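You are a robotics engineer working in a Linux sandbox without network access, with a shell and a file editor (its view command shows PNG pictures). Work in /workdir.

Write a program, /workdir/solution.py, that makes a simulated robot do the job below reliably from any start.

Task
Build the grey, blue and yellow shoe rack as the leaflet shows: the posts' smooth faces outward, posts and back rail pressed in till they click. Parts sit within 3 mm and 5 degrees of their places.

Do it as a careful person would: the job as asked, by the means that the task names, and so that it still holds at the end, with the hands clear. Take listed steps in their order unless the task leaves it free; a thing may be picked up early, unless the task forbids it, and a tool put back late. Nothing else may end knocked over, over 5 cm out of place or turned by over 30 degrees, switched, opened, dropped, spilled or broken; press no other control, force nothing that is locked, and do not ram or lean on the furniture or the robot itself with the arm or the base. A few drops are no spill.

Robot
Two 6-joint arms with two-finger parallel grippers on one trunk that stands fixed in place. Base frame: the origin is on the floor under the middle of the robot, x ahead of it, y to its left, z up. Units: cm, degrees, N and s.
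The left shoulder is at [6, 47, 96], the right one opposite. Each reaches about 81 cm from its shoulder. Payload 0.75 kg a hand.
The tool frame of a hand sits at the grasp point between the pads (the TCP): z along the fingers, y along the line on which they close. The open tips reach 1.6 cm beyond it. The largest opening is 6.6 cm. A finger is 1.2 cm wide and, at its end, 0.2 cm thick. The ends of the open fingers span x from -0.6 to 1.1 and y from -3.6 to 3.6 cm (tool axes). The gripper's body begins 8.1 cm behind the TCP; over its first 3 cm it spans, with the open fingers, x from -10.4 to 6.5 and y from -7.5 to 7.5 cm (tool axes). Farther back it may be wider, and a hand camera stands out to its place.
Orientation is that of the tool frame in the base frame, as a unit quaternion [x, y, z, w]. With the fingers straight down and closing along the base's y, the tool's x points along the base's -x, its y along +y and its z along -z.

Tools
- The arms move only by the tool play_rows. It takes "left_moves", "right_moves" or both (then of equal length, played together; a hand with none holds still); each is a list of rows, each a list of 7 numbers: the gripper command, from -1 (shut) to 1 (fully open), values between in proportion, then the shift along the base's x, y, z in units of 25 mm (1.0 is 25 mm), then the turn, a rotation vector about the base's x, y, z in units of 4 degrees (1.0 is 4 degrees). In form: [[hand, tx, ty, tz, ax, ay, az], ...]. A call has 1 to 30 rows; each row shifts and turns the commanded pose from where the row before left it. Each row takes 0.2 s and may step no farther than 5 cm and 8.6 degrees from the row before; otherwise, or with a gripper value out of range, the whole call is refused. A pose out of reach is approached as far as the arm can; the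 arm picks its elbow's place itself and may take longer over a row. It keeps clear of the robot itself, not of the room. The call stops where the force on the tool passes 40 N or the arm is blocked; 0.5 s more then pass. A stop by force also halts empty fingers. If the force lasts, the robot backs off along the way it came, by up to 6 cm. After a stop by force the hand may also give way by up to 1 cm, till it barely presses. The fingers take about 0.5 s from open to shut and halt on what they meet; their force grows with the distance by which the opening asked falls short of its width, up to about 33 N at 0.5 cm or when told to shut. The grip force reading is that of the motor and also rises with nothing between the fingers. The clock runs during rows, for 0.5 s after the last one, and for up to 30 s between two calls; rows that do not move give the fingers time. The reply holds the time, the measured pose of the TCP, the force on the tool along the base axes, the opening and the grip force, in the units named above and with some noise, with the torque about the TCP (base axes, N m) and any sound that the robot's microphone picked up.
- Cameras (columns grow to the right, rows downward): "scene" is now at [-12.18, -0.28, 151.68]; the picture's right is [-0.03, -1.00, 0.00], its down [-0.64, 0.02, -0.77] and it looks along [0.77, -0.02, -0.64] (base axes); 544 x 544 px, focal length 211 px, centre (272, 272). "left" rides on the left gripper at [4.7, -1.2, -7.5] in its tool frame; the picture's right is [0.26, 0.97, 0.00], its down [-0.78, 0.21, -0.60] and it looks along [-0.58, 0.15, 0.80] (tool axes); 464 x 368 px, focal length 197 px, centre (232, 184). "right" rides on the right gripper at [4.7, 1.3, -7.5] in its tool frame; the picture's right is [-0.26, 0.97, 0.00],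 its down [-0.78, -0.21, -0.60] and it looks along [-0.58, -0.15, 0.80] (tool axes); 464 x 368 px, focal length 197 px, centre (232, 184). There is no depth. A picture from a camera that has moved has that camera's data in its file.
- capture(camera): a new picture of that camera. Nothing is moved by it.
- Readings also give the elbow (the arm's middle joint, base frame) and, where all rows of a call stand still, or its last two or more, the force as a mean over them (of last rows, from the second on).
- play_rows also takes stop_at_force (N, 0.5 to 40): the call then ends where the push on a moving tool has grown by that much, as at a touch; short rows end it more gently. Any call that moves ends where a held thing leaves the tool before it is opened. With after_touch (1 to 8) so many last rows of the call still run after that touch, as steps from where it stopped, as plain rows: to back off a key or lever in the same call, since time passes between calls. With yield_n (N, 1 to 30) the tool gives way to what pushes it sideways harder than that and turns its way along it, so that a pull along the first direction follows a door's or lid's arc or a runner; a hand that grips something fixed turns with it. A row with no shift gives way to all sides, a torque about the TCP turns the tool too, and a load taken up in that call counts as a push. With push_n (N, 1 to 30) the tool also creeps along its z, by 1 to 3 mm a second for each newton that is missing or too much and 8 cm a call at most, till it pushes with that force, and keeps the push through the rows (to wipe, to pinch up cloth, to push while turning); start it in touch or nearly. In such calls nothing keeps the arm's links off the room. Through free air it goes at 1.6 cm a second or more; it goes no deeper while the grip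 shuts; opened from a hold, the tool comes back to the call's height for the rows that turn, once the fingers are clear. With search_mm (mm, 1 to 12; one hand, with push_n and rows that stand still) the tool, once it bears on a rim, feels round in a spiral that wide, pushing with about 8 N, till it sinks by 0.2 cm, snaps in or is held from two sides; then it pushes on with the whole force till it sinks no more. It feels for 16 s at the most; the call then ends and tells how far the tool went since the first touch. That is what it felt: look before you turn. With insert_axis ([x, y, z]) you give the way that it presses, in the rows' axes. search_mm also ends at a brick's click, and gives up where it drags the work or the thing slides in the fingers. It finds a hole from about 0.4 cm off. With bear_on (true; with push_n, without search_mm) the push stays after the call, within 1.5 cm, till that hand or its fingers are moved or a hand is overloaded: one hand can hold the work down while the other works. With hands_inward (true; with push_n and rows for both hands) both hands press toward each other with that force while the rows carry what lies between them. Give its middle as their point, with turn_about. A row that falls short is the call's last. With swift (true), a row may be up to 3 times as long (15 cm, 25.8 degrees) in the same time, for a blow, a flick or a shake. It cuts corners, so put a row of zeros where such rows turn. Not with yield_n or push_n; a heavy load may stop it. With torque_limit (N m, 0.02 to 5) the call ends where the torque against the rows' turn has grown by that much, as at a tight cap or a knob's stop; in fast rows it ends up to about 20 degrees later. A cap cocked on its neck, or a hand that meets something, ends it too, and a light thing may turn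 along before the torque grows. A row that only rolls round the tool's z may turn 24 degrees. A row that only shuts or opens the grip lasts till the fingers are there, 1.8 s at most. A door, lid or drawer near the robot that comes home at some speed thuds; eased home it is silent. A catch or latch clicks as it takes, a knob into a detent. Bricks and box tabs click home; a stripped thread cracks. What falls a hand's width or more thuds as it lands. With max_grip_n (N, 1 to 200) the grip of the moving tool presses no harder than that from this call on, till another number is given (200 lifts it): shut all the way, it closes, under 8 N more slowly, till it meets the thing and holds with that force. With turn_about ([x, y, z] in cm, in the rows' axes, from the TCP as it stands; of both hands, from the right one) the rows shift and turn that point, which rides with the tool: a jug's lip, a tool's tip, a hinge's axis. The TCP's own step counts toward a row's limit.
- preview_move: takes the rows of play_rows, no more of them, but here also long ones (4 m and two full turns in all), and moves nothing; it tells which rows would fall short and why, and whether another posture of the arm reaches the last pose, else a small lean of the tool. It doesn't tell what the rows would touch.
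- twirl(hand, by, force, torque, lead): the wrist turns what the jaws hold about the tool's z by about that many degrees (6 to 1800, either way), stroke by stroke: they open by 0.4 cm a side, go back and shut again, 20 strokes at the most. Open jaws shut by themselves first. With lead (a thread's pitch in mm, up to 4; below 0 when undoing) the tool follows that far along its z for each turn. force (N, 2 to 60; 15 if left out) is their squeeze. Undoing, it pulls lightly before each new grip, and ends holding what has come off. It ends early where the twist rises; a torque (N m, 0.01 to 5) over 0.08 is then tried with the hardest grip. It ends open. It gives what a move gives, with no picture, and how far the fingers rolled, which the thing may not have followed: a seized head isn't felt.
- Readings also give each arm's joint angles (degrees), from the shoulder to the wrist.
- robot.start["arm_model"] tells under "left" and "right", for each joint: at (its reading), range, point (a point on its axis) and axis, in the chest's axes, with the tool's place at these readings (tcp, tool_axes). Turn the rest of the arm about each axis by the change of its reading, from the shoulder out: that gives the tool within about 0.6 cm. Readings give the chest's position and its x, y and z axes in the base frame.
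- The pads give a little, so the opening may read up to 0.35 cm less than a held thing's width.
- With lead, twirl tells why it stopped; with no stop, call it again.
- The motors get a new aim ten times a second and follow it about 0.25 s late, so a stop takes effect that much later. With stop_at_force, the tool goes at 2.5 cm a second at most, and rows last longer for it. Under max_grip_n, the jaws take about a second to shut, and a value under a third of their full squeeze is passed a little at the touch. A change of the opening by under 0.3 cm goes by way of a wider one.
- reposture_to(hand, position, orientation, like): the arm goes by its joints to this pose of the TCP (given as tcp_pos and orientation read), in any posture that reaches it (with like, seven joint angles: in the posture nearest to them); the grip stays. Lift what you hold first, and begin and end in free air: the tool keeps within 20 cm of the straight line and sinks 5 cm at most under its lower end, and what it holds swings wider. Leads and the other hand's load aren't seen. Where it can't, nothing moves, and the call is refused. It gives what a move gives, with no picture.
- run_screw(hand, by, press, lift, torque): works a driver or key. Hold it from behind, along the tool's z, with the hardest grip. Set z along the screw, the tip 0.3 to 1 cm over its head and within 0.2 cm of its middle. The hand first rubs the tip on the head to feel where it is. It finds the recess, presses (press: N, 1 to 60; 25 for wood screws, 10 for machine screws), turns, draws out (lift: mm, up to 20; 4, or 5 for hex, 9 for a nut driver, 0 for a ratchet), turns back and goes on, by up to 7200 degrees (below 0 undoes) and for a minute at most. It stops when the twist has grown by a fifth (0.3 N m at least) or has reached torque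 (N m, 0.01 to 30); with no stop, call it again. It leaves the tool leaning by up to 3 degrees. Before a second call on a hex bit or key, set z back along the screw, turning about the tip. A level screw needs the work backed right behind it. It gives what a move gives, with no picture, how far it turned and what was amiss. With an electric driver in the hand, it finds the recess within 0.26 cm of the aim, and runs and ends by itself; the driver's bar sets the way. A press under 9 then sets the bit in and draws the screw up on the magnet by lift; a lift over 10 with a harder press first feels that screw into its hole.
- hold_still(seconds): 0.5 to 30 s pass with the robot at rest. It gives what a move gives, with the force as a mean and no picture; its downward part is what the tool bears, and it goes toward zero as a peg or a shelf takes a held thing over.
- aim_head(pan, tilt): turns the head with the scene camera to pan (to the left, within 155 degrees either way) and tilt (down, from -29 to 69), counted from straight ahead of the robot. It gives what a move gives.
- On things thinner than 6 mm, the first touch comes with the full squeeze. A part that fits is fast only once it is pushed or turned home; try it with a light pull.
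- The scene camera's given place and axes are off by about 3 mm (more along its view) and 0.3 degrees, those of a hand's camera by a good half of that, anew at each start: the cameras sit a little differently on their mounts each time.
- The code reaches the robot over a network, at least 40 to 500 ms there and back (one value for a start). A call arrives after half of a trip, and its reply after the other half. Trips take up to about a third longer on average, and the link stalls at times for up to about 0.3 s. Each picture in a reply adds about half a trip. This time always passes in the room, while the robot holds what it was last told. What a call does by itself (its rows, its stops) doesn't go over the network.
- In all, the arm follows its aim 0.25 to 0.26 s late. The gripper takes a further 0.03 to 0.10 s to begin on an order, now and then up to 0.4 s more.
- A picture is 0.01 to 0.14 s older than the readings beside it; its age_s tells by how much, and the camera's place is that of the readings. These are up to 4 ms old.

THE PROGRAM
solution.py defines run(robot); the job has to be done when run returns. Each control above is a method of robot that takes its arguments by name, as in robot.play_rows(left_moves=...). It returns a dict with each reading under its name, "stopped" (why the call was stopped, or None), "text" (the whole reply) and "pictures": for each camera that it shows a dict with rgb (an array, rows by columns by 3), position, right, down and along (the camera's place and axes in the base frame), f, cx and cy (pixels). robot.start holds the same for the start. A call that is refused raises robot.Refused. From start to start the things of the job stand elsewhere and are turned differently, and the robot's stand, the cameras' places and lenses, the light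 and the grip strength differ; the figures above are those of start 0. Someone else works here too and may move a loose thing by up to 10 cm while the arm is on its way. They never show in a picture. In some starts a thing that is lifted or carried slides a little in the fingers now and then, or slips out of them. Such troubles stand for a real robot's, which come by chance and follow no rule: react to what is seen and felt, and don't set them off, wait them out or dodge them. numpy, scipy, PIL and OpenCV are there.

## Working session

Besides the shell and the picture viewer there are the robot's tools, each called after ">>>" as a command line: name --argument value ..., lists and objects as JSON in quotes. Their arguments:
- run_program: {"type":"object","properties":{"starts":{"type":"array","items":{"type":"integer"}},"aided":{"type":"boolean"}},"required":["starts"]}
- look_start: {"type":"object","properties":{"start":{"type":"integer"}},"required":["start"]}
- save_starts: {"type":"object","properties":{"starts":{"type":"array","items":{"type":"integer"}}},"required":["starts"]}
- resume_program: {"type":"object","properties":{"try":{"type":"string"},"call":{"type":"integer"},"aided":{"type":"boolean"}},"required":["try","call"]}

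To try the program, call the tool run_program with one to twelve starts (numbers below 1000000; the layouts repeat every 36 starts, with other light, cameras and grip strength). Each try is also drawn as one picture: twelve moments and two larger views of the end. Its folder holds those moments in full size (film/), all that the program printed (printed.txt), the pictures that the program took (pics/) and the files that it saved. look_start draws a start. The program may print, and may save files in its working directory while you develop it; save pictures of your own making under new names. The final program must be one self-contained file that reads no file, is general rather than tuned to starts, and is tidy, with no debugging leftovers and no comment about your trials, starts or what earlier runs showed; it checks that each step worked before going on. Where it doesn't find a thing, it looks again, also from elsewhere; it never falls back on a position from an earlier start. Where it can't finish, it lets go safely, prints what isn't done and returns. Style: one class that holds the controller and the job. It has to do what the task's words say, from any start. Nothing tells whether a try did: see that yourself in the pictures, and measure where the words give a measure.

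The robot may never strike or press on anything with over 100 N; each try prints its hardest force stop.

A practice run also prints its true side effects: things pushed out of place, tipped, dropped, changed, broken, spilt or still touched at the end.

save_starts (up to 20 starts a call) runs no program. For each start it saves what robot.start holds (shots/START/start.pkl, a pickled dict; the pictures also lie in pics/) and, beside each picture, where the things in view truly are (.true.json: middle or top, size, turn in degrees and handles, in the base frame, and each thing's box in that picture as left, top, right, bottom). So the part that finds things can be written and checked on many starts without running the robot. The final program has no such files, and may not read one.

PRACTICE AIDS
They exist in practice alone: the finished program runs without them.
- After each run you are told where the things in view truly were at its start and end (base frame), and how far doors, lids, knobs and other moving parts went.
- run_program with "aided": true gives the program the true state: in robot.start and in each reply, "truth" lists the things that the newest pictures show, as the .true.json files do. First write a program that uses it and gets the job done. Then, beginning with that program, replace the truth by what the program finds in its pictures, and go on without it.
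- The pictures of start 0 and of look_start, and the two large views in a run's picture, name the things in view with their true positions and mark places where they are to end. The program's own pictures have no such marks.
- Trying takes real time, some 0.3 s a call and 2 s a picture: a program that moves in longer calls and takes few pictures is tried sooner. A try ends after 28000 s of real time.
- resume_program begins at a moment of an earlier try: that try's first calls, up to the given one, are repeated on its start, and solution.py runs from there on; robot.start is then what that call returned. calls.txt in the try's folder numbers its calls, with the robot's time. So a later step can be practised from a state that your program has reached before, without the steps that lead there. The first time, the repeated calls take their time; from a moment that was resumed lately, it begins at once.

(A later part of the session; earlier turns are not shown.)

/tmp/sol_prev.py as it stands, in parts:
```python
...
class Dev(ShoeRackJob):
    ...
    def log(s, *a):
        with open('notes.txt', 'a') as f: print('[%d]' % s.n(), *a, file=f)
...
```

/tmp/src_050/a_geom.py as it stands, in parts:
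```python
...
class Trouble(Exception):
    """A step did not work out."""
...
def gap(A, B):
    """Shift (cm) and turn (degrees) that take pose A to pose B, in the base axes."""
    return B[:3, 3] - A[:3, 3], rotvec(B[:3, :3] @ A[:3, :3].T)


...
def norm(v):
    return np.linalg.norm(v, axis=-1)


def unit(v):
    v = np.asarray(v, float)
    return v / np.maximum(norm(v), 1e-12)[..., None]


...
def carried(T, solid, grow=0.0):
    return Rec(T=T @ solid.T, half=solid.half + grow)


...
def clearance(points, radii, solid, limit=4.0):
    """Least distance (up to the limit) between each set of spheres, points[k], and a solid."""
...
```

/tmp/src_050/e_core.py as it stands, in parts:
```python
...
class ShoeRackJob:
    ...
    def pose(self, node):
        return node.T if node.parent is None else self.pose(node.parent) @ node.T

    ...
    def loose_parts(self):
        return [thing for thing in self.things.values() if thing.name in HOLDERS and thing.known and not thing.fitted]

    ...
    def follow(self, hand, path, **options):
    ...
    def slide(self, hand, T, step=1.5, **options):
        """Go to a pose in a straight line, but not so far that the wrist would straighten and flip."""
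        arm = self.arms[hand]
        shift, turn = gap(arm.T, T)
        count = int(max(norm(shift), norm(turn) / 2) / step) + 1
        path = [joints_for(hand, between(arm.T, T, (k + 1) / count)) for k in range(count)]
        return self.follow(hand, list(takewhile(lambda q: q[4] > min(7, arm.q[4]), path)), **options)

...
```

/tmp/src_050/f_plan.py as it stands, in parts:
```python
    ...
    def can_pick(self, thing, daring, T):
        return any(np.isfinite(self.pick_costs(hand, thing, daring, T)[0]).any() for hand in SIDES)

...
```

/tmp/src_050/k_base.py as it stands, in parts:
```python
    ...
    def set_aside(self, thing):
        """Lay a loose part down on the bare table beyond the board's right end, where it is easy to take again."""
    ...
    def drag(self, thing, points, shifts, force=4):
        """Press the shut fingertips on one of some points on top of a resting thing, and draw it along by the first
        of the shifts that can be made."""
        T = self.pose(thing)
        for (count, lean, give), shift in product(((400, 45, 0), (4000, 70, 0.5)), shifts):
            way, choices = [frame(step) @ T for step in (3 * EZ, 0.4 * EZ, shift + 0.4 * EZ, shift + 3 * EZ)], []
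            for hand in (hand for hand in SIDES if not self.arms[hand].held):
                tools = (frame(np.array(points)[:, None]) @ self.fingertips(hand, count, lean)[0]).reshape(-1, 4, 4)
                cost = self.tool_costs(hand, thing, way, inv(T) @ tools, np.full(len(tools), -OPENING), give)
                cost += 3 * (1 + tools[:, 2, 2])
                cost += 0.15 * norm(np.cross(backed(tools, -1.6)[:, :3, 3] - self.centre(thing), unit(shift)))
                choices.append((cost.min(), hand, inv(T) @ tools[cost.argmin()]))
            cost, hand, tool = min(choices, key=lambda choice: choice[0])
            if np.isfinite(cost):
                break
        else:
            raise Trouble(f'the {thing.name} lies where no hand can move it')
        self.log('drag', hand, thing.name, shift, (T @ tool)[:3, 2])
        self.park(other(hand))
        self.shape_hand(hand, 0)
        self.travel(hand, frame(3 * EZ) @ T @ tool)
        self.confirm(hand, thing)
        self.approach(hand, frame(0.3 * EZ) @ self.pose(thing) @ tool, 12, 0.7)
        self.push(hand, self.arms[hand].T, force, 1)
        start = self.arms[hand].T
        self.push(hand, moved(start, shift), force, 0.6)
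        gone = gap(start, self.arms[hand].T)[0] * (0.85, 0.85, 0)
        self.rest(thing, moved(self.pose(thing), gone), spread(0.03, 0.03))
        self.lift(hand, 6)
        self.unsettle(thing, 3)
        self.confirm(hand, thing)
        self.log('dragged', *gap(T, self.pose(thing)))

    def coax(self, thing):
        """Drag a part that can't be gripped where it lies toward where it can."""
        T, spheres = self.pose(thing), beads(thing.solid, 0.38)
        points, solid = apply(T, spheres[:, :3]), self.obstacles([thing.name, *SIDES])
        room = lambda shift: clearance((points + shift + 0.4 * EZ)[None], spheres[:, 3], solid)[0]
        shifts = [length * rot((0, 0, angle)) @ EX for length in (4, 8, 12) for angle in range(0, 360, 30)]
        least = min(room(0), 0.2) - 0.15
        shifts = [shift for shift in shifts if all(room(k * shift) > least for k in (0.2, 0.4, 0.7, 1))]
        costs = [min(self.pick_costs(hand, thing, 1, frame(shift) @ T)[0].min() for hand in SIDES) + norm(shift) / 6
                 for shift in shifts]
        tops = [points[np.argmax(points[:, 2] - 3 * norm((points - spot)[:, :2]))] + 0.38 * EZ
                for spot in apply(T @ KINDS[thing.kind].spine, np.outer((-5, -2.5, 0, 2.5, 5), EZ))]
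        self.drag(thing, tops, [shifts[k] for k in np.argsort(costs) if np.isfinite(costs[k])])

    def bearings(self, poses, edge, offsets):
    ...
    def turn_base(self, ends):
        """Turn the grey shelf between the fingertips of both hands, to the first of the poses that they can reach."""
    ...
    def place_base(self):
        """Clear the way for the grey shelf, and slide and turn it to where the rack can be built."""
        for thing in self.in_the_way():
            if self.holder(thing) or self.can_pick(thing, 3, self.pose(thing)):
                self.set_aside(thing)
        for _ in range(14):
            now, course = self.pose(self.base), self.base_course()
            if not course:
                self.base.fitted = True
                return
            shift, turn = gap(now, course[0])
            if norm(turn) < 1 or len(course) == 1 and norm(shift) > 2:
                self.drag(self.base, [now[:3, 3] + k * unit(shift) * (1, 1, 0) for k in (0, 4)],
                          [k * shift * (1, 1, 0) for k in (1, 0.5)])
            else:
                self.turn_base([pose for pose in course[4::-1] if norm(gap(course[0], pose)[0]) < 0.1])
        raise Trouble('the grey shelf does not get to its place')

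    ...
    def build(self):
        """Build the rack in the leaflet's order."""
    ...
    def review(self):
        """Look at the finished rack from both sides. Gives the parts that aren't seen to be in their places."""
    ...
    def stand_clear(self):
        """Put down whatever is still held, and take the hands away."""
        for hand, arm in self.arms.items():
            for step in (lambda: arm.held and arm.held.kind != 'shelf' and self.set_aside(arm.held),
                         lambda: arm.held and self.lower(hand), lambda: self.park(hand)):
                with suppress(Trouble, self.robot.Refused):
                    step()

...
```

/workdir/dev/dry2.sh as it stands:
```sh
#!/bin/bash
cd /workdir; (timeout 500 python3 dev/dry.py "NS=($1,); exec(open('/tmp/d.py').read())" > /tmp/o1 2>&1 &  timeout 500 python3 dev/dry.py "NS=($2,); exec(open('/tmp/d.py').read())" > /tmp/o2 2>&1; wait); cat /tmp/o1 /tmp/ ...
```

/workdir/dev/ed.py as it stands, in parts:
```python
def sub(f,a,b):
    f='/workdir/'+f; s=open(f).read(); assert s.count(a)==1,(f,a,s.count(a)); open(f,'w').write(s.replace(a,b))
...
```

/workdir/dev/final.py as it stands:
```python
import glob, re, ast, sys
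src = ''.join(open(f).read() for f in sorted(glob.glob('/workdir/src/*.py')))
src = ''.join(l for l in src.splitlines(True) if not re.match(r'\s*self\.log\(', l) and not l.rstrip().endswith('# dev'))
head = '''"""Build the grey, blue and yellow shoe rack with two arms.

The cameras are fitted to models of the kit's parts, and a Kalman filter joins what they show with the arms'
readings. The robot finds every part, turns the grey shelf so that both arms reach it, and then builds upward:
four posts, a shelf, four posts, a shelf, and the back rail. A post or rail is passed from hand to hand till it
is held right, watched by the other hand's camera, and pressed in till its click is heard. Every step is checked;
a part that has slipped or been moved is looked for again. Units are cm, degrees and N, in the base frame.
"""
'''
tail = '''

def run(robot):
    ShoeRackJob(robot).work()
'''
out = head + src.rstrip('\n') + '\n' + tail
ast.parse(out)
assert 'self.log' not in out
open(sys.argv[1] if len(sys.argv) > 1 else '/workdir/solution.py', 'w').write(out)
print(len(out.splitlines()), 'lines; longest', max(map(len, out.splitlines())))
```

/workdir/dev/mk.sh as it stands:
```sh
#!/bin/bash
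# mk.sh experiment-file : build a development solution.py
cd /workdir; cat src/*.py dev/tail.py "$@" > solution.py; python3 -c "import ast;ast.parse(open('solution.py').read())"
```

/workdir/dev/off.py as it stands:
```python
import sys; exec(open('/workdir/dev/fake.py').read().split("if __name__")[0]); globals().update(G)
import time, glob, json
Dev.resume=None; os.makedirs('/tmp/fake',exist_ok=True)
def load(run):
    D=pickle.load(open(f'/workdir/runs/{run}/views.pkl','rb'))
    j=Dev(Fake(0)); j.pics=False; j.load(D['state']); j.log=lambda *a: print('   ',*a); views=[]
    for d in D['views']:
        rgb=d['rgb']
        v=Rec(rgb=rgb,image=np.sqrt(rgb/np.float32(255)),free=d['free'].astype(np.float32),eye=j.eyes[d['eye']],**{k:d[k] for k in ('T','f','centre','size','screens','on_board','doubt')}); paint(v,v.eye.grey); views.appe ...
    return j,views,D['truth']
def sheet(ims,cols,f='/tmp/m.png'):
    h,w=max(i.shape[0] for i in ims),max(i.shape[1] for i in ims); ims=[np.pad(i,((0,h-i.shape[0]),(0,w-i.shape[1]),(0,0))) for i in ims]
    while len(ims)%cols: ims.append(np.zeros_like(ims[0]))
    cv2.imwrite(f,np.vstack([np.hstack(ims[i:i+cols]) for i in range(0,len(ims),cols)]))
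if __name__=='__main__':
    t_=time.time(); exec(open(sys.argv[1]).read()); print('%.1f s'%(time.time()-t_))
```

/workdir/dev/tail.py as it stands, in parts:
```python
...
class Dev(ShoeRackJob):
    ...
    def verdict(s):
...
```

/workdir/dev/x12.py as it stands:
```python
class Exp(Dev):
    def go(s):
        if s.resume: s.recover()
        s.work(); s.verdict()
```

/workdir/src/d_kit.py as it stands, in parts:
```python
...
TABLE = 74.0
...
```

```bash
cd /workdir; python3 dev/cl.py 038_start36 1 10; sed -n 95,154p src/i_survey.py; python3 dev/cl.py 046_start1053 606 615;  python3 dev/cl.py 037_start7 566 573; python3 dev/cl.py 044_start1035 736 742
```

```text
1 l 4 g1.0 d [ 0.2 -0.1  4.8] t [0. 0. 0.]  -> [ 36.   21.3 110.9] F [-7.  5. -5.] w 6.61  
2 r 6 g1.0 d [-0.  -0.1  9.7] t [-0.  0.  0.]  -> [ 34.5  -6.8 110.5] F [-3. -5. -1.] w 6.62  
3 l 10 g1.0 d [-10.5  19.    5.3] t [-2. -2.  0.]  -> [ 25.9  40.2 116.6] F [ 4. -3.  5.] w 6.61  
4 r 14 g1.0 d [ -8.8 -33.5   5.9] t [ 1. -1. -1.]  -> [ 34.7  -7.  110.6] F [ 1.  2. -1.] w 6.62  
5 aim_head 0 50
6 capture scene
7 l 14 g1.0 d [ 13.3 -34.2 -11.1] t [-17.   2.  34.]  -> [ 38.8   6.4 104.8] F [-2.  4. -1.] w 6.61  
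8 capture left
9 l 20 g1.0 d [13.3 29.9  2.7] t [-15.  48. 118.]  -> [ 52.5  35.9 106.9] F [ 9. -1.  2.] w 6.61  
10 capture left
        ribs = sum(ribs_agree(s.view, shelf, s.T)[0] for s in fit.sights)
        self.log('ribs', ribs)
        fit.T, fit.sure = fit.T @ over if ribs < 0 else fit.T, abs(ribs) > 0.5 and fit.holes[1] >= 20
        return fit

    def orient_base(self, views):
        """Tell the grey shelf's back from its other sides by the holes."""
        T = self.oriented(views, self.base, self.pose(self.base)).T
        if norm(gap(T, self.pose(self.base))[1]) > 45:
            self.rest(self.base, T, spread((0.3, 0.3, 0.05), (0.05, 0.05, 1)))

    def view_of(self, hand, spot, near=26.0, steep=0.8):
        """A hand's picture of the table round a spot, from a new side, with the camera's pose fixed by known things."""
        points = spot + np.array([(x, y, 0) for x in (-10, 0, 10) for y in (-10, 0, 10)]) * (near / 26) ** 2
        before = unit(spot - self.pose(self.eyes[hand])[:3, 3])
        self.travel(hand, self.viewpoint(hand, points, ['grey shelf', 'board'], near, 0.7 * before, steep=steep))
        view = self.snap(hand)
        if not view.eye.taught:
            self.learn_grey(view, self.pose(self.base))
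        self.sight(view, self.landmarks(view, []) + [self.board])
        return self.anchor(view)

    def overview(self):
        """Move the arms out of the head's view and find the board and the grey shelf."""
        for hand, arm in self.arms.items():
            self.slide(hand, moved(arm.T, max(111 - arm.T[2, 3], 1) * EZ), 3)
        for hand in SIDES:
            self.park(hand)
        for pan, tilt in ((0, 50), (12, 42), (-12, 58)):
            self.take_in(self.robot.aim_head(pan=pan, tilt=tilt))
            try:
                view = self.snap('scene')
                self.find_board(view)
                self.find_base(view)
                return view
            except Trouble as trouble:
                last = trouble
        raise last

    def survey(self):
        """Find every part: in its holder, or wherever it lies."""
        views = [self.overview()]
        self.unseen = TABLE + 17
        spots = {'left': ((-4, 4), (-4, 22), (-4, -10)), 'right': ((-4, -4), (-6, -26), (-6, -26), (18, -25), (0, -54))}
        for hand in SIDES:
            views += [self.view_of(hand, apply(self.board.T, (x, y, 2))) for x, y in spots[hand]]
            self.park(hand)
        self.orient_base(views)
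        missing = lambda: [thing for thing in self.things.values() if not thing.known]
        for thing in missing() + missing():
            if not thing.known:
                self.renew(views)
                T = self.pose(thing)
                fit = self.fit(self.clearest(views, thing, T, 4), thing, T, spread(0.15, 1))
                thing.known = fit.support > 0.55
                self.log('holder', thing.name, '%.2f' % fit.support)
        for thing in sorted(missing(), key=lambda thing: thing.colour == 'grey'):
            self.find(thing, views)
        self.unseen = TABLE
        return views  # dev
606 capture right
607 capture right
608 r 29 g1.0 d [  2.5 -37.4   7.7] t [  91.   24. -170.]  -> [ 28.9 -15.8 111.4] F [-0.  1.  2.] w 6.59 stopped in row 14 (right hand): the arm was blocked; the com 
609 l 6 g-1.0 d [0.  0.1 2.9] t [ 0. -0. -0.]  -> [ 32.2  -0.7 116.2] F [-1.  2. -1.] w 0.64  
610 r 20 g1.0 d [ -2.8 -23.9   4.6] t [  42.   14. -114.]  -> [ 27.1 -17.3 111.1] F [-4. -5. -3.] w 6.58 stopped in row 7 (right hand): the force on the tool passed  
611 l 6 g-1.0 d [-0.9  1.3  0.5] t [ 3.  2. -0.]  -> [ 30.5  -1.1 116.1] F [-1.  4. -4.] w 0.65  
612 l 5 g-1.0 d [-0.4 -0.8 -0.8] t [-0.  0. -1.]  -> [ 30.7  -1.6 115.5] F [ 0.  3. -2.] w 0.65  
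613 l 5 g-1.0 d [-0.   0.  -0.3] t [1. 0. 0.]  -> [ 30.6  -1.8 114.6] F [-1.  3. -5.] w 0.63  
614 r 18 g1.0 d [ -1.  -22.4   4.9] t [  29.   12. -101.]  -> [ 26.5 -39.3 116.3] F [3. 2. 4.] w 6.57  
615 capture scene
566 r 6 g-1.0 d [0.3 0.  3.9] t [ 0. -1.  0.]  -> [ 68.6 -25.   82.1] F [-1.  0. -5.] w 0.65  
567 capture right
568 r 30 g-1.0 d [-37.1  15.1  35. ] t [  9.  14. -13.]  -> [ 33.1  -9.1 119.2] F [8. 9. 7.] w 0.65  
569 r 7 g-1.0 d [ 0.4  5.5 -3.4] t [ 1. -1. -0.]  -> [ 32.8  -4.9 116.7] F [-3. -6. -2.] w 0.65  
570 l 2 g1.0 d [0. 0. 0.] t [0. 0. 0.]  -> [ 26.   40.5 117.5] F [ 2. -0.  1.] w 6.53  
571 l 30 g1.0 d [  4.7 -31.3   8.4] t [ 130.  -57. -177.]  -> [ 30.8   9.4 125.6] F [0. 0. 2.] w 6.53  
572 l 13 g1.0 d [ -7.6 -12.6 -17.4] t [ 41. -18. -20.]  -> [ 23.3  -3.2 108.1] F [ 0. -1.  3.] w 6.53  
573 capture left
736 capture right
737 l 3 g-1.0 d [0. 0. 1.] t [-1. -0.  0.]  -> [ 32.   -3.5 109.2] F [-2. 17. -1.] w 2.03  
738 l 6 g-1.0 d [-0.  -0.1  0.6] t [5. 1. 1.]  -> [ 32.   -3.7 110.1] F [ 1. -2.  4.] w 1.86  
739 l 4 g-1.0 d [0.5 0.5 0.8] t [-1.  1.  0.]  -> [ 32.   -3.5 110.3] F [-1. -3.  3.] w 1.92  
740 l 4 g-1.0 d [ 0.  -0.2 -0.4] t [ 1. -1.  0.]  -> [ 32.1  -3.6 110. ] F [-1.  4.  4.] w 1.91  
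741 r 14 g1.0 d [-21.4 -16.7   5.7] t [-64. -36.  -2.]  -> [ 25.8 -40.6 117.3] F [5. 0. 5.] w 6.59  
742 l 10 g-1.0 d [2.3 1.1 5.7] t [  6.   1. -33.]  -> [ 34.4  -2.9 114.1] F [  2. -13.   0.] w 1.65  
```

```bash
cd /workdir; cat > /tmp/e.py <<'E'
exec(open('/workdir/dev/ed.py').read())
sub('src/e_core.py','''but not so far that the wrist would straighten and flip."""''','''but not so far that the elbow or the wrist would straighten and flip."""''')
sub('src/e_core.py','''        return self.follow(hand, list(takewhile(lambda q: q[4] > min(7, arm.q[4]), path)), **options)''',
'''        bent = lambda q: q[2] > min(24, arm.q[2]) and q[4] > min(7, arm.q[4])
        return self.follow(hand, list(takewhile(bent, path)), **options)''')
sub('src/k_base.py','''        of the shifts that can be made."""''','''        of the shifts that can be made. Tells whether there was one."""''')
sub('src/k_base.py','''            raise Trouble(f'the {thing.name} lies where no hand can move it')
        self.log('drag\'''','''            return False
        self.log('drag\'''')
sub('src/k_base.py','''        self.log('dragged', *gap(T, self.pose(thing)))
''','''        self.log('dragged', *gap(T, self.pose(thing)))
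        return True
''')
sub('src/k_base.py','''        """Drag a part that can't be gripped where it lies toward where it can."""''','''        """Drag a part that can't be gripped where it lies toward where it can, or else take a neighbour away."""''')
sub('src/k_base.py','''        self.drag(thing, tops, [shifts[k] for k in np.argsort(costs) if np.isfinite(costs[k])])
''','''        if self.drag(thing, tops, [shifts[k] for k in np.argsort(costs) if np.isfinite(costs[k])]):
            return
        apart = lambda part: clearance(points[None], spheres[:, 3], carried(self.pose(part), part.solid), 20)[0]
        for part in sorted((part for part in self.loose_parts() if part is not thing), key=apart):
            if part.kind != 'shelf' and apart(part) < 14 and self.can_pick(part, 3, self.pose(part)):
                return self.set_aside(part)
        raise Trouble(f'the {thing.name} lies where no hand can move it')
''')
sub('src/k_base.py','''            if norm(turn) < 1 or len(course) == 1 and norm(shift) > 2:
                self.drag(self.base, [now[:3, 3] + k * unit(shift) * (1, 1, 0) for k in (0, 4)],
                          [k * shift * (1, 1, 0) for k in (1, 0.5)])
            else:
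                self.turn_base([pose for pose in course[4::-1] if norm(gap(course[0], pose)[0]) < 0.1])
''','''            if norm(turn) >= 1 and (len(course) > 1 or norm(shift) <= 2):
                self.turn_base([pose for pose in course[4::-1] if norm(gap(course[0], pose)[0]) < 0.1])
            elif not self.drag(self.base, [now[:3, 3] + k * unit(shift) * (1, 1, 0) for k in (0, 4)],
                               [k * shift * (1, 1, 0) for k in (1, 0.5)]):
                break
''')
E
python3 /tmp/e.py; grep -n "def clearance" -A22 src/a_geom.py; grep -n "drag(" src/*.py; cat /tmp/d.py; cat src/j_find.py
```

```text
181:def clearance(points, radii, solid, limit=4.0):
182-    """Least distance (up to the limit) between each set of spheres, points[k], and a solid."""
183-    flat = points.reshape(-1, 3).astype(np.float32)
184-    radii = np.broadcast_to(radii, points.shape[:-1]).reshape(-1).astype(np.float32)
185-    reach = np.einsum('kij,kj->ki', np.abs(solid.T[:, :3, :3]), solid.half) + limit + radii.max()
186-    low, high = solid.T[:, :3, 3] - reach, solid.T[:, :3, 3] + reach
187-    least, (x, y, z) = np.full(len(flat), limit, np.float32), np.ascontiguousarray(flat.T)
188-    for k in np.flatnonzero(np.all((low < (x.max(), y.max(), z.max())) & (high > (x.min(), y.min(), z.min())), 1)):
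189-        (x0, y0, z0), (x1, y1, z1) = low[k].tolist(), high[k].tolist()
190-        near = np.flatnonzero((z < z1) & (y > y0) & (y < y1) & (x > x0) & (x < x1) & (z > z0))
191-        out = np.abs(solid.T[k, :3, :3].T @ (flat[near] - solid.T[k, :3, 3]).T) - solid.half[k, :, None]
192-        distance = np.sqrt(np.sum(np.maximum(out, 0) ** 2, 0)) + np.minimum(out.max(0), 0)
193-        least[near] = np.minimum(least[near], distance - radii[near])
194-    return least.reshape(points.shape[:-1]).min(-1)
195-
196-
197-def shadowed(eye, points, solid, allowance=0.4):
198-    """Which points a solid hides from the eye; what lies just within its surface doesn't count."""
199-    rays = points - eye
200-    length = norm(rays)
201-    offset = solid.T[:, :3, 3] - eye
202-    along = offset @ (rays / length[:, None]).T
203-    k, i = np.nonzero(np.sum(offset ** 2, 1)[:, None] - along ** 2 < np.sum(solid.half ** 2, 1)[:, None])
src/h_fit.py:117:            self.drag(self.base, apply(self.pose(below), [(0, 0, 0), (0, 4, 0), (4, 0, 0), (-4, 0, 0)]), shifts, 8)
src/k_base.py:74:    def drag(self, thing, points, shifts, force=4):
src/k_base.py:120:        if self.drag(thing, tops, [shifts[k] for k in np.argsort(costs) if np.isfinite(costs[k])]):
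src/k_base.py:205:            elif not self.drag(self.base, [now[:3, 3] + k * unit(shift) * (1, 1, 0) for k in (0, 4)],
for n in NS:
    d=dry(state('026_start%d'%n)); t0=time.time(); r=''
    try: d.build()
    except KeyError as e: r='FAIL %s'%e
    print(n,r,'shoves',d.shoves,'takes',d.takes,'calls',d.n(),'%.0f s'%(time.time()-t0),'travel cpu sum %.0f max %.0f rows mean %.0f max %d'%(*(f(d.tt,0)[i] for i,f in ((0,np.sum),(0,np.max),(1,np.mean),(1,np.max))),),flush=True)

    # ------------------------------------------------------------ finding loose parts

    def top_shelf(self):
        return max((thing for thing in self.rack() if thing.kind == 'shelf'), key=lambda shelf: self.pose(shelf)[2, 3])

    def evidence(self, view, colour):
        """Per pixel, how much speaks for (to 1) or against (to -1) an unknown part of that colour."""
        kit = np.maximum.reduce([view.colours[name] for name in ('grey', 'blue', 'yellow')])
        value = 1.3 * view.colours[colour] + 0.7 * kit - 1
        (alike, unlike), shelf = np.zeros((2, *value.shape), np.uint8), self.top_shelf()
        for thing in self.things.values():
            if thing.known:
                (alike if thing.colour == colour else unlike)[silhouette(view, thing.shape, self.pose(thing)) > 0] = 1
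        value[cv2.dilate(alike, np.ones((5, 5))) > 0] = 0
        # Against its own colour, on the table or on a shelf, a part shows only by its shading.
        shade = cv2.GaussianBlur(view.image[..., 1], (0, 0), 1) + 0.02
        contrast = lambda level: cv2.dilate(ramp(np.abs(shade / level - 1), 0.04, 0.09), np.ones((3, 3)))
        odd = lambda level: 1.6 * contrast(level) * view.colours[colour] - 0.6
        if colour == 'grey':
            level = cv2.medianBlur((240 * cv2.dilate(shade, np.ones((9, 9)))).astype(np.uint8), 41) / np.float32(240)
            bare = (cv2.dilate(alike, np.ones((5, 5))) == 0) & (cv2.erode(unlike, np.ones((3, 3))) == 0)
            value[bare] = np.minimum(value, odd(np.maximum(level - 0.04, shade)))[bare]
            value = np.minimum(value, 1 - cv2.dilate(view.colours['blue'], np.ones((5, 5))))
        if colour == shelf.colour:
            top = silhouette(view, mesh([block(-11.6, 11.6, -11.8, 11.8, -0.1, 0)]), self.pose(shelf))
            for thing in self.things.values():
                if thing.known and thing.colour == colour and thing is not shelf:
                    top &= 1 - cv2.dilate(silhouette(view, thing.shape, self.pose(thing)), np.ones((5, 5)))
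            top = cv2.erode(top, np.ones((3, 3))) * view.free > 0
            if top.any():
                value[top] = odd(np.median(shade[top]))[top]
        return cv2.dilate(value, np.ones((2, 2) if view.eye.parent is None else (3, 3))) * view.free

    def unexplained(self, views, thing, shunned):
        """Lines above the table along which something of a thing's colour lies that isn't known, the surest first."""
        self.renew(views)
        height = max(17, int(self.pose(self.top_shelf())[2, 3] - TABLE) + 6)
        grid = np.mgrid[-27:42, -84:48, 0:height].transpose(1, 2, 3, 0)
        points, volume = apply(self.board.T, grid.reshape(-1, 3)), np.full(grid.shape[:3], -0.5)
        values = []
        for view in views:
            X = apply(inv(view.T), points)
            uv = pixels(view, X).reshape(len(grid), -1, 2)
            value = lookup(self.evidence(view, thing.colour), uv) * inside(view, uv, 1)
            values.append(value.reshape(-1) * (X[:, 2] > 5))
        some = np.flatnonzero((sum(np.maximum(value, 0) for value in values) > 0.8) & (points[:, 0] > 22))
        if len(some):
            taken = joined([self.keep_out(), *shunned, *self.solids(SIDES).values()])
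            some = some[clearance(points[some, None], 0, taken, 1) > -0.4]
        some = some[np.argsort(-sum(value[some] for value in values))[:4000]]
        if not len(some):
            return []
        values = np.array([value[some] * in_sight(view, points[some]) for view, value in zip(views, values)])
        volume.flat[some] = np.maximum((values + np.minimum(values, 0)).sum(0) / (np.abs(values).sum(0) + 1), -0.5)
        volume, lines = gaussian_filter(volume, 0.5), []
        for slopes in ((0, 12), (30, 50), (72, 85)):
            middle, way, score = best_line(volume, KINDS[thing.kind].length, slopes, self.rng)
            across = unit(np.cross(way, np.cross(EZ + 0.01 * EX, way)))
            lines.append((score, self.board.T @ frame(grid[0, 0, 0] + middle,
                                                      np.column_stack([across, np.cross(way, across), way]))))
        lines.sort(key=lambda line: -line[0])
        self.log('lines', *['%.2f' % line[0] for line in lines])
        return [spine for score, spine in lines if score > max(0.25, 0.7 * lines[0][0])]

    def clearest(self, views, thing, T, count):
        """The views that show most of a thing at a pose."""
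        points = apply(T, thing.shape.V[::7])
        merits = [in_sight(view, points, [thing.name]).mean() ** 2 / max(norm(view.T[:3, 3] - points.mean(0)), 22)
                  for view in views]
        return [views[k] for k in np.argsort(merits)[::-1][:count]]

    def turned_fits(self, views, thing, spines, flips=(0, 180), rolls=range(0, 360, 45)):
        """Fits of a long part that lies along the z axis of a spine, flipped and rolled by these angles. Best first."""
        back, fits = inv(KINDS[thing.kind].spine), []
        views = self.clearest(views, thing, spines[0] @ back, 4)
        along = lambda T, cov: np.kron(np.eye(2), T[:3, :3]) @ cov @ np.kron(np.eye(2), T[:3, :3].T)
        for spine in spines:
            poses = [spine @ frame(rotation=rot((flip, 0, 0)) @ rot((0, 0, roll))) @ back for flip in flips
                     for roll in rolls]
            fits += [self.fit(views[:3], thing, T, along(spine, spread((1.0, 0.7, 1.0), (5, 6, 14)))) for T in poses]
        for count, size in ((8, 0.5), (6, 0.25)):
            fits, cov = sorted(fits, key=lambda fit: -fit.support)[:count], size ** 2 * spread(1, (7, 7, 20))
            fits = [self.fit(views, thing, fit.T, along(fit.T @ inv(back), cov)) for fit in fits]
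        for fit in fits:
            ribs, weight = sum(ribs_agree(s.view, thing, s.T) for s in fit.sights) if thing.kind != 'rail' else (0, 0)
            fit.merit = fit.support + 0.1 * ribs / max(weight, 0.3) - 0.5 * (1 - ramp(fit.painted, 0.1, 0.5))
        distinct = []
        for fit in sorted(fits, key=lambda fit: -fit.merit):
            if all(norm(gap(fit.T, better.T)[1]) > 25 for better in distinct):
                distinct.append(fit)
        return distinct

    def view_near(self, spot, near):
        """A picture of a spot by an empty hand, the nearer one if it can."""
        for hand in sorted(SIDES, key=lambda hand: norm(shoulder(hand) - spot)):
            if not self.arms[hand].held:
                try:
                    if abs(spot[1] - self.arms[other(hand)].T[1, 3]) < 30:
                        self.park(other(hand))
                    return [self.view_of(hand, spot, near)]
                except Trouble:
                    continue
        return []

    def find_shelf(self, shelf, views):
        """Find a loose shelf: near where it was, in its holder, on the posts, or lying or leaning anywhere."""
        spot, patch = self.centre(shelf), lambda view, z: biggest_patch(view, shelf.colour, z, (15, -90), (95, 80))
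        for _ in range(3):
            with suppress(Trouble):
                spot = patch(views[-1], TABLE + 6)
            views += self.view_near(spot, 36)
        self.renew(views)
        poses = [self.pose(shelf), self.board.T @ HOLDERS[shelf.name],
                 frame((0, 0, POST + THICK + 1)) @ self.pose(self.top_shelf())]
        for view, tilt in product((views[0], views[-1]), (0, 22, 45, 70)):
            with suppress(Trouble):
                middle = patch(view, TABLE + 4 + 11 * np.sin(np.radians(tilt)))
                poses += [frame(middle, rot((0, 0, yaw)) @ rot((tilt, 0, 0)))
                          for yaw in (range(0, 360, 30) if tilt else range(0, 90, 15))]
        for size in (2.5, 1.5, 0.6):
            fits = sorted((self.fit(views, shelf, T, spread(size, 4 * size)) for T in poses),
                          key=lambda fit: -fit.support)
            poses = [fit.T for fit in fits[:6]]
        best = self.either_way_up(views, shelf, poses[0])
        self.log('shelf', *['%.2f' % fit.support for fit in (*fits[:3], best)], best.T[:3, 3], tilt_of(best.T), yaw_of(best.T))
        if best.support < 0.55:
            raise Trouble(f'the {shelf.name} is not to be found')
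        self.rest(shelf, best.T, spread(0.3, 1.5))
        shelf.face = -1

    def find(self, thing, views):
        """Find a loose post or rail by its colour, and fit it to close pictures. Adds the pictures to the views."""
        last, shunned, tried = self.centre(thing), [], []
        grid = [apply(self.board.T, (x, y, 2)) for x in (-12, 4, 20) for y in (-54, -34, -16, 4, 26)]
        spots = [last, last] + sorted(grid, key=lambda spot: norm(spot - last))
        while spots and len(tried) < 10:
            spines = self.unexplained(views, thing, shunned) if len(views) > 1 else []
            if not spines:
                self.log('nothing', thing.name)
                views += self.view_near(spots.pop(0), 26)
                continue
            spot = spines[0][:3, 3]
            before = sum(norm(spot - earlier) < 5 for earlier in tried)
            tried.append(spot)
            views += self.view_near(spot, 20) + self.view_near(spot, 20)
            spines = [spine for spine in self.unexplained(views, thing, shunned) if norm(spine[:3, 3] - spot) < 9]
            if not spines:
                self.log('vanished', thing.name, spot)
                continue
            best, *rivals = self.turned_fits(views, thing, spines)
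            self.log('found', thing.name, apply(inv(self.board.T), spot), *['%.2f/%.2f/%.1f' % (f.support, f.merit, f.painted) for f in [best, *rivals[:2]]])
            unrivalled = all(best.merit - fit.merit > 0.07 - 0.035 * before for fit in rivals)
            if unrivalled and min(best.support, best.merit) > 0.66 - 0.04 * before:
                self.rest(thing, best.T, spread(0.25, 2.5))
                return
            if before >= 2:
                shunned.append(boxes((-3, 3, -3, 3, -8, 8), spines[0]))
        raise Trouble(f'the {thing.name} is not to be found')
```

```bash
cd /workdir; cat > dev/x17.py <<'E'
class Exp(Dev):
    resume = ('050_start1091', 180)
    def go(s):
        s.unseen = TABLE
        s.build(); s.log('review', s.review()); s.stand_clear(); s.verdict()
E
python3 dev/plan.py "
j=state('050_start1091',180); print([(t.name,t.fitted,t.known) for t in j.things.values()], j.unseen)"; dev/mk.sh dev/x17.py
```

```text
[('board', False, True), ('grey shelf', True, True), ('grey corner post 1', True, True), ('grey corner post 2', False, True), ('blue corner post 1', False, np.True_), ('blue corner post 2', False, np.True_), ('grey side post 1', False, np.True_), ('grey side post 2', False, np.True_), ('blue side post 1', False, np.True_), ('blue side post 2', False, np.True_), ('blue shelf', False, True), ('yellow shelf', False, True), ('yellow rail', False, True)] 74.0
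0.1 s
```

>>> resume_program --try "050_start1091" --call 180 --aided true

```text
start 1091: the program ran to its end; ended at 1789 s after 499 calls; force stops 0; side effects: none; picture: runs/052_start1091/film.png
truly, at the start (base frame, cm): grey rack shelf middle [57.9, 15.5, 75.7], turned -177.0 degrees; grey corner post middle [42.6, 3.0, 75.1], turned -170.0 degrees; grey corner post middle [43.9, -26.2, 82.9], turned -126.0 degrees; grey side post middle [40.4, 31.2, 83.1], turned -90.0 degrees; grey side post middle [40.3, 40.2, 83.1], turned -90.0 degrees; blue rack shelf middle [46.7, 50.4, 88.0], turned 0.0 degrees; blue corner post middle [50.6, -10.5, 83.1], turned -90.0 degrees; blue corner post middle [50.6, -19.5, 83.1], turned -90.0 degrees; blue side post middle [51.4, 31.3, 83.1], turned -90.0 degrees; blue side post middle [51.3, 40.3, 83.1], turned -90.0 degrees; yellow rack shelf middle [47.3, -30.6, 88.0], turned 0.0 degrees; yellow back rail middle [72.2, -21.5, 76.2], turned -100.0 degrees; green football shirt middle [44.6, 64.7, 77.0], its own corners (two of the hem, then the upper outer ends) [[41.1, 65.8, 74.1], [42.1, 71.6, 74.2], [40.2, 67.9, 76.3], [48.1, 64.7, 74.1]], the middle of its top edge [48.0, 71.0, 74.2], 21% lying open; rack parts board middle [51.0, 9.9, 76.9], turned -90.0 degrees
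truly, at the end (base frame, cm): grey rack shelf middle [47.4, 8.0, 75.7], turned 90.0 degrees; grey corner post middle [36.7, -2.3, 83.1], turned 180.0 degrees; grey corner post middle [36.5, 18.2, 83.1], turned 88.0 degrees; grey side post middle [52.7, 20.2, 83.1], turned 91.0 degrees; blue rack shelf middle [47.5, 8.0, 90.5], turned 90.0 degrees; blue corner post middle [36.6, 18.2, 97.9], turned 93.0 degrees; blue corner post middle [36.8, -2.4, 97.9], turned -180.0 degrees; blue side post middle [52.8, 20.2, 97.9], turned 90.0 degrees; yellow rack shelf middle [47.5, 8.0, 105.3], turned 90.0 degrees; yellow back rail middle [36.4, 7.9, 107.7], turned 90.0 degrees
Trying again, since the blue corner post 2 has rolled in the fingers.
cpu 84 s, 679 calls, time 1789
```

```bash
cd /workdir; ls runs | tail -5; head -c 300 solution.py; echo; grep -E "TROUBLE|VERDICT|SHORT|MARK|review" runs/052_*/notes.txt | cut -c1-160
```

```text
051_start20
051_start23
051_start3
051_start30
052_start1091
from contextlib import suppress
from functools import cache, lru_cache
from itertools import product, takewhile
from types import SimpleNamespace

import cv2
import numpy as np
from scipy.linalg import block_diag
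from scipy.ndimage import gaussian_filter
from scipy.sparse.csgraph import dijkstra
fro
[180] MARK mount grey corner post 1
[182] MARK aside blue corner post 2
[191] TROUBLE the blue corner post 2 has rolled in the fingers
[191] MARK recover
[199] MARK mount grey corner post 1
[199] MARK aside blue corner post 2
[281] MARK press grey corner post 2
[298] MARK mount grey side post 1
[308] MARK press grey side post 1
[333] MARK mount grey side post 1
[357] MARK press grey side post 2
[371] SHORT right 7 {'push_n': 3, 'insert_axis': [0, 0, -1]} right hand : row 6 (row 6: the arm would meet the robot's body; short by 0.0 cm and 0.0 degrees)
[372] SHORT right 7 {'push_n': 3, 'insert_axis': [0, 0, -1]} right hand : row 1 (row 1: the arm would meet the robot's body; short by 0.1 cm and 0.0 degrees)
[373] SHORT right 7 {'push_n': 3, 'insert_axis': [0, 0, -1]} right hand : row 1 (row 1: the arm would meet the robot's body; short by 0.1 cm and 0.0 degrees)
[377] MARK lay blue shelf
[404] SHORT right 86 {} right hand : row 9 (row 9: joint 6 at its end (1 is at the shoulder); short by 0.7 cm and 3.0 degrees)
[422] MARK mount blue corner post 1
[437] MARK press blue corner post 2
[455] MARK mount blue corner post 1
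[481] MARK press blue corner post 1
[498] MARK mount blue side post 1
[511] MARK press blue side post 2
[528] MARK mount blue side post 1
[560] MARK press blue side post 1
[580] MARK lay yellow shelf
[622] MARK mount yellow rail
[646] MARK press yellow rail
[677] review []
[679] VERDICT 11 [0.23 0.   3.  ] OK
```

```bash
cd /workdir; awk 'length>120 && !/self\.log/' src/*.py; python3 dev/final.py; wc -l solution.py; python3 -c "
import ast;ast.parse(open('solution.py').read())"; python3 -m pyflakes solution.py 2>&1 | head; diff dev/keep_final_049.py solution.py; grep -n "log(\|# dev\|open(\|pickle\|truth" solution.py; timeout 200 dev/dry2.sh 29,0 19,11
```

```text
2628 lines; longest 120
2628 solution.py
python3.13: No module named pyflakes
1028,1029c1028,1030
< def entry_of(kind, way, lean):
<     """How a part goes into its holes: it leans and is drawn along the way, with the tip of a peg lowest."""
---
> def entry_of(kind, way, lean, lag=0):
>     """How a part goes into its holes: it leans and is drawn along the way, with the tip of a peg lowest. The far end
>     of a long part lags by some degrees, and is swept into its own hole next."""
1032c1033,1034
<     return Rec(way=unit(way), turn=np.cross(EZ, lean), tip=pegs[lowest].mean(0))
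---
>     return Rec(way=unit(way), turn=np.cross(EZ, lean) - lag * EZ, tip=pegs[lowest].mean(0),
>                sweeps=[rot((-lean[1], 0, 0.7 * lag))] if lag else [])
1043c1045
< KINDS['rail'].entries = [entry_of('rail', (s, -1, 0), (3 * s, -10, 0)) for s in (1, -1)]
---
> KINDS['rail'].entries = [entry_of('rail', (s, -1, 0), (3 * s, -10, 0), 1.5 * s) for s in (1, -1)]
1376c1378
<         """Go to a pose in a straight line, but not so far that the wrist would straighten and flip."""
---
>         """Go to a pose in a straight line, but not so far that the elbow or the wrist would straighten and flip."""
1381c1383,1384
<         return self.follow(hand, list(takewhile(lambda q: q[4] > min(7, arm.q[4]), path)), **options)
---
>         bent = lambda q: q[2] > min(24, arm.q[2]) and q[4] > min(7, arm.q[4])
>         return self.follow(hand, list(takewhile(bent, path)), **options)
1803a1807,1810
>         for sweep in entry.sweeps:
>             turn = gap(self.pose(part), place @ frame(rotation=sweep))[1]
>             if self.push(arm.name, moved(arm.T, 0.05 * way, turn, np.r_[tip()[:2], hole[2]]), 3, 0.2):
>                 return True
2367c2374
<         of the shifts that can be made."""
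---
>         of the shifts that can be made. Tells whether there was one."""
2381c2388
<             raise Trouble(f'the {thing.name} lies where no hand can move it')
---
>             return False
2394a2402
>         return True
2397c2405
<         """Drag a part that can't be gripped where it lies toward where it can."""
---
>         """Drag a part that can't be gripped where it lies toward where it can, or else take a neighbour away."""
2408c2416,2422
<         self.drag(thing, tops, [shifts[k] for k in np.argsort(costs) if np.isfinite(costs[k])])
---
>         if self.drag(thing, tops, [shifts[k] for k in np.argsort(costs) if np.isfinite(costs[k])]):
>             return
>         apart = lambda part: clearance(points[None], spheres[:, 3], carried(self.pose(part), part.solid), 20)[0]
>         for part in sorted((part for part in self.loose_parts() if part is not thing), key=apart):
>             if part.kind != 'shelf' and apart(part) < 14 and self.can_pick(part, 3, self.pose(part)):
>                 return self.set_aside(part)
>         raise Trouble(f'the {thing.name} lies where no hand can move it')
2483,2486c2497
<             if norm(turn) < 1 or len(course) == 1 and norm(shift) > 2:
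<                 self.drag(self.base, [now[:3, 3] + k * unit(shift) * (1, 1, 0) for k in (0, 4)],
<                           [k * shift * (1, 1, 0) for k in (1, 0.5)])
<             else:
---
>             if norm(turn) >= 1 and (len(course) > 1 or norm(shift) <= 2):
2487a2499,2501
>             elif not self.drag(self.base, [now[:3, 3] + k * unit(shift) * (1, 1, 0) for k in (0, 4)],
>                                [k * shift * (1, 1, 0) for k in (1, 0.5)]):
>                 break
2550a2565
>                 print(f'Trying again, since {trouble}.')
255:    red, green, blue = (np.log(cv2.GaussianBlur(view.rgb.astype(np.float32), (0, 0), 0.7) + 3)
256:                        - np.log(grey + 3)).transpose(2, 0, 1)
564:    before, at, after = (np.log(lookup(view.image, spot).mean(1) + 0.05) for spot in uv)
565:    ribbed = 2 * ramp(np.log(np.median(np.abs(before + after - 2 * at)) + 1e-6), np.log(0.007), np.log(0.02)) - 1
   [0] MARK base
   [0] drag left grey shelf [-5.63 -2.92  0.  ] [ 0.19 -0.28 -0.94]
   [7] dragged [-4.79 -2.48  0.  ] [-0.  0. -0.]
   [7] TROUBLE the grey shelf does not get to its place
    ['persist', 'place_base', 'place_base']
29 FAIL 'the grey shelf does not get to its place' shoves 10 takes 0 calls 7 0 s travel cpu sum 0 max 0 rows mean 20 max 20
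   [11] MARK aside blue corner post 1
   [11] plan 10.6 r(-0,0,5|-0.9 0.0 0.3 w4)
   [13] take right blue corner post 1 [-0.   0.   5.5] [-0.9  0.   0.3] 3.6 at [ 62. -15.  77.] [ 0.4  0.1 -0.9]
   [17] plan 9.0 r(-0,0,5|-0.9 0.0 0.3 w4)
   [22] drag right grey shelf [-2.56 -2.87  0.  ] [ 0.23  0.15 -0.96]
   [29] dragged [-2.17 -2.44  0.  ] [-0. -0. -0.]
   [29] TROUBLE the grey shelf does not get to its place
    ['persist', 'place_base', 'place_base']
0 FAIL 'the grey shelf does not get to its place' shoves 10 takes 2 calls 29 7 s travel cpu sum 1 max 0 rows mean 32 max 48
7.8 s
   [0] MARK base
   [0] drag right grey shelf [-6.52 -1.73  0.  ] [ 0.13  0.1  -0.99]
   [6] dragged [-5.54 -1.47  0.  ] [ 0.  0. -0.]
   [6] TROUBLE the grey shelf does not get to its place
    ['persist', 'place_base', 'place_base']
19 FAIL 'the grey shelf does not get to its place' shoves 10 takes 0 calls 6 0 s travel cpu sum 0 max 0 rows mean 15 max 15
   [3] take left grey corner post 1 [-0.   0.   9.3] [-0.9 -0.  -0.3] 3.6 at [42.  6. 77.] [ 0.2 -0.3 -0.9]
   [7] plan 7.9 l(-0,0,9|-0.9 -0.0 -0.3 w4) > r(-1,0,3|-0.8 0.0 0.6 w4)
   [10] take right grey corner post 1 [-0.8  0.   3.2] [-0.8  0.   0.6] 3.6 at [44. -1. 93.] [ 0.1  0.7 -0.7]
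   [15] plan 4.3 r(-1,0,3|-0.8 0.0 0.6 w4)
   [20] drag left grey shelf [-13.15  -5.08  -0.  ] [ 0.08 -0.14 -0.99]
   [27] dragged [-11.18  -4.32   0.  ] [ 0. -0.  0.]
   [27] TROUBLE the grey shelf does not get to its place
    ['persist', 'place_base', 'place_base']
11 FAIL 'the grey shelf does not get to its place' shoves 10 takes 2 calls 27 6 s travel cpu sum 1 max 1 rows mean 20 max 57
6.9 s
```

```bash
cd /workdir; grep -n "drag" dev/dry.py dev/tail.py dev/fake.py; sed -n '/def drag/,/def coax/p' solution.py
```

```text
dev/dry.py:35:    def drag(s,*c): s.shoves+=10; super().drag(*c)
    def drag(self, thing, points, shifts, force=4):
        """Press the shut fingertips on one of some points on top of a resting thing, and draw it along by the first
        of the shifts that can be made. Tells whether there was one."""
        T = self.pose(thing)
        for (count, lean, give), shift in product(((400, 45, 0), (4000, 70, 0.5)), shifts):
            way, choices = [frame(step) @ T for step in (3 * EZ, 0.4 * EZ, shift + 0.4 * EZ, shift + 3 * EZ)], []
            for hand in (hand for hand in SIDES if not self.arms[hand].held):
                tools = (frame(np.array(points)[:, None]) @ self.fingertips(hand, count, lean)[0]).reshape(-1, 4, 4)
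                cost = self.tool_costs(hand, thing, way, inv(T) @ tools, np.full(len(tools), -OPENING), give)
                cost += 3 * (1 + tools[:, 2, 2])
                cost += 0.15 * norm(np.cross(backed(tools, -1.6)[:, :3, 3] - self.centre(thing), unit(shift)))
                choices.append((cost.min(), hand, inv(T) @ tools[cost.argmin()]))
            cost, hand, tool = min(choices, key=lambda choice: choice[0])
            if np.isfinite(cost):
                break
        else:
            return False
        self.park(other(hand))
        self.shape_hand(hand, 0)
        self.travel(hand, frame(3 * EZ) @ T @ tool)
        self.confirm(hand, thing)
        self.approach(hand, frame(0.3 * EZ) @ self.pose(thing) @ tool, 12, 0.7)
        self.push(hand, self.arms[hand].T, force, 1)
        start = self.arms[hand].T
        self.push(hand, moved(start, shift), force, 0.6)
        gone = gap(start, self.arms[hand].T)[0] * (0.85, 0.85, 0)
        self.rest(thing, moved(self.pose(thing), gone), spread(0.03, 0.03))
        self.lift(hand, 6)
        self.unsettle(thing, 3)
        self.confirm(hand, thing)
        return True

    def coax(self, thing):
```

```bash
cd /workdir; sed -i '35s/super().drag/return super().drag/' dev/dry.py; timeout 200 dev/dry2.sh 29,0 19,11 | grep -E "^[0-9]+ |TROUBLE|Error"; cp solution.py dev/keep_final_053.py
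```

```text
29  shoves 11 takes 21 calls 323 32 s travel cpu sum 8 max 2 rows mean 28 max 78
0  shoves 23 takes 24 calls 370 20 s travel cpu sum 9 max 2 rows mean 28 max 74
19  shoves 22 takes 22 calls 334 22 s travel cpu sum 6 max 0 rows mean 26 max 69
11  shoves 22 takes 24 calls 359 24 s travel cpu sum 11 max 2 rows mean 27 max 79
```

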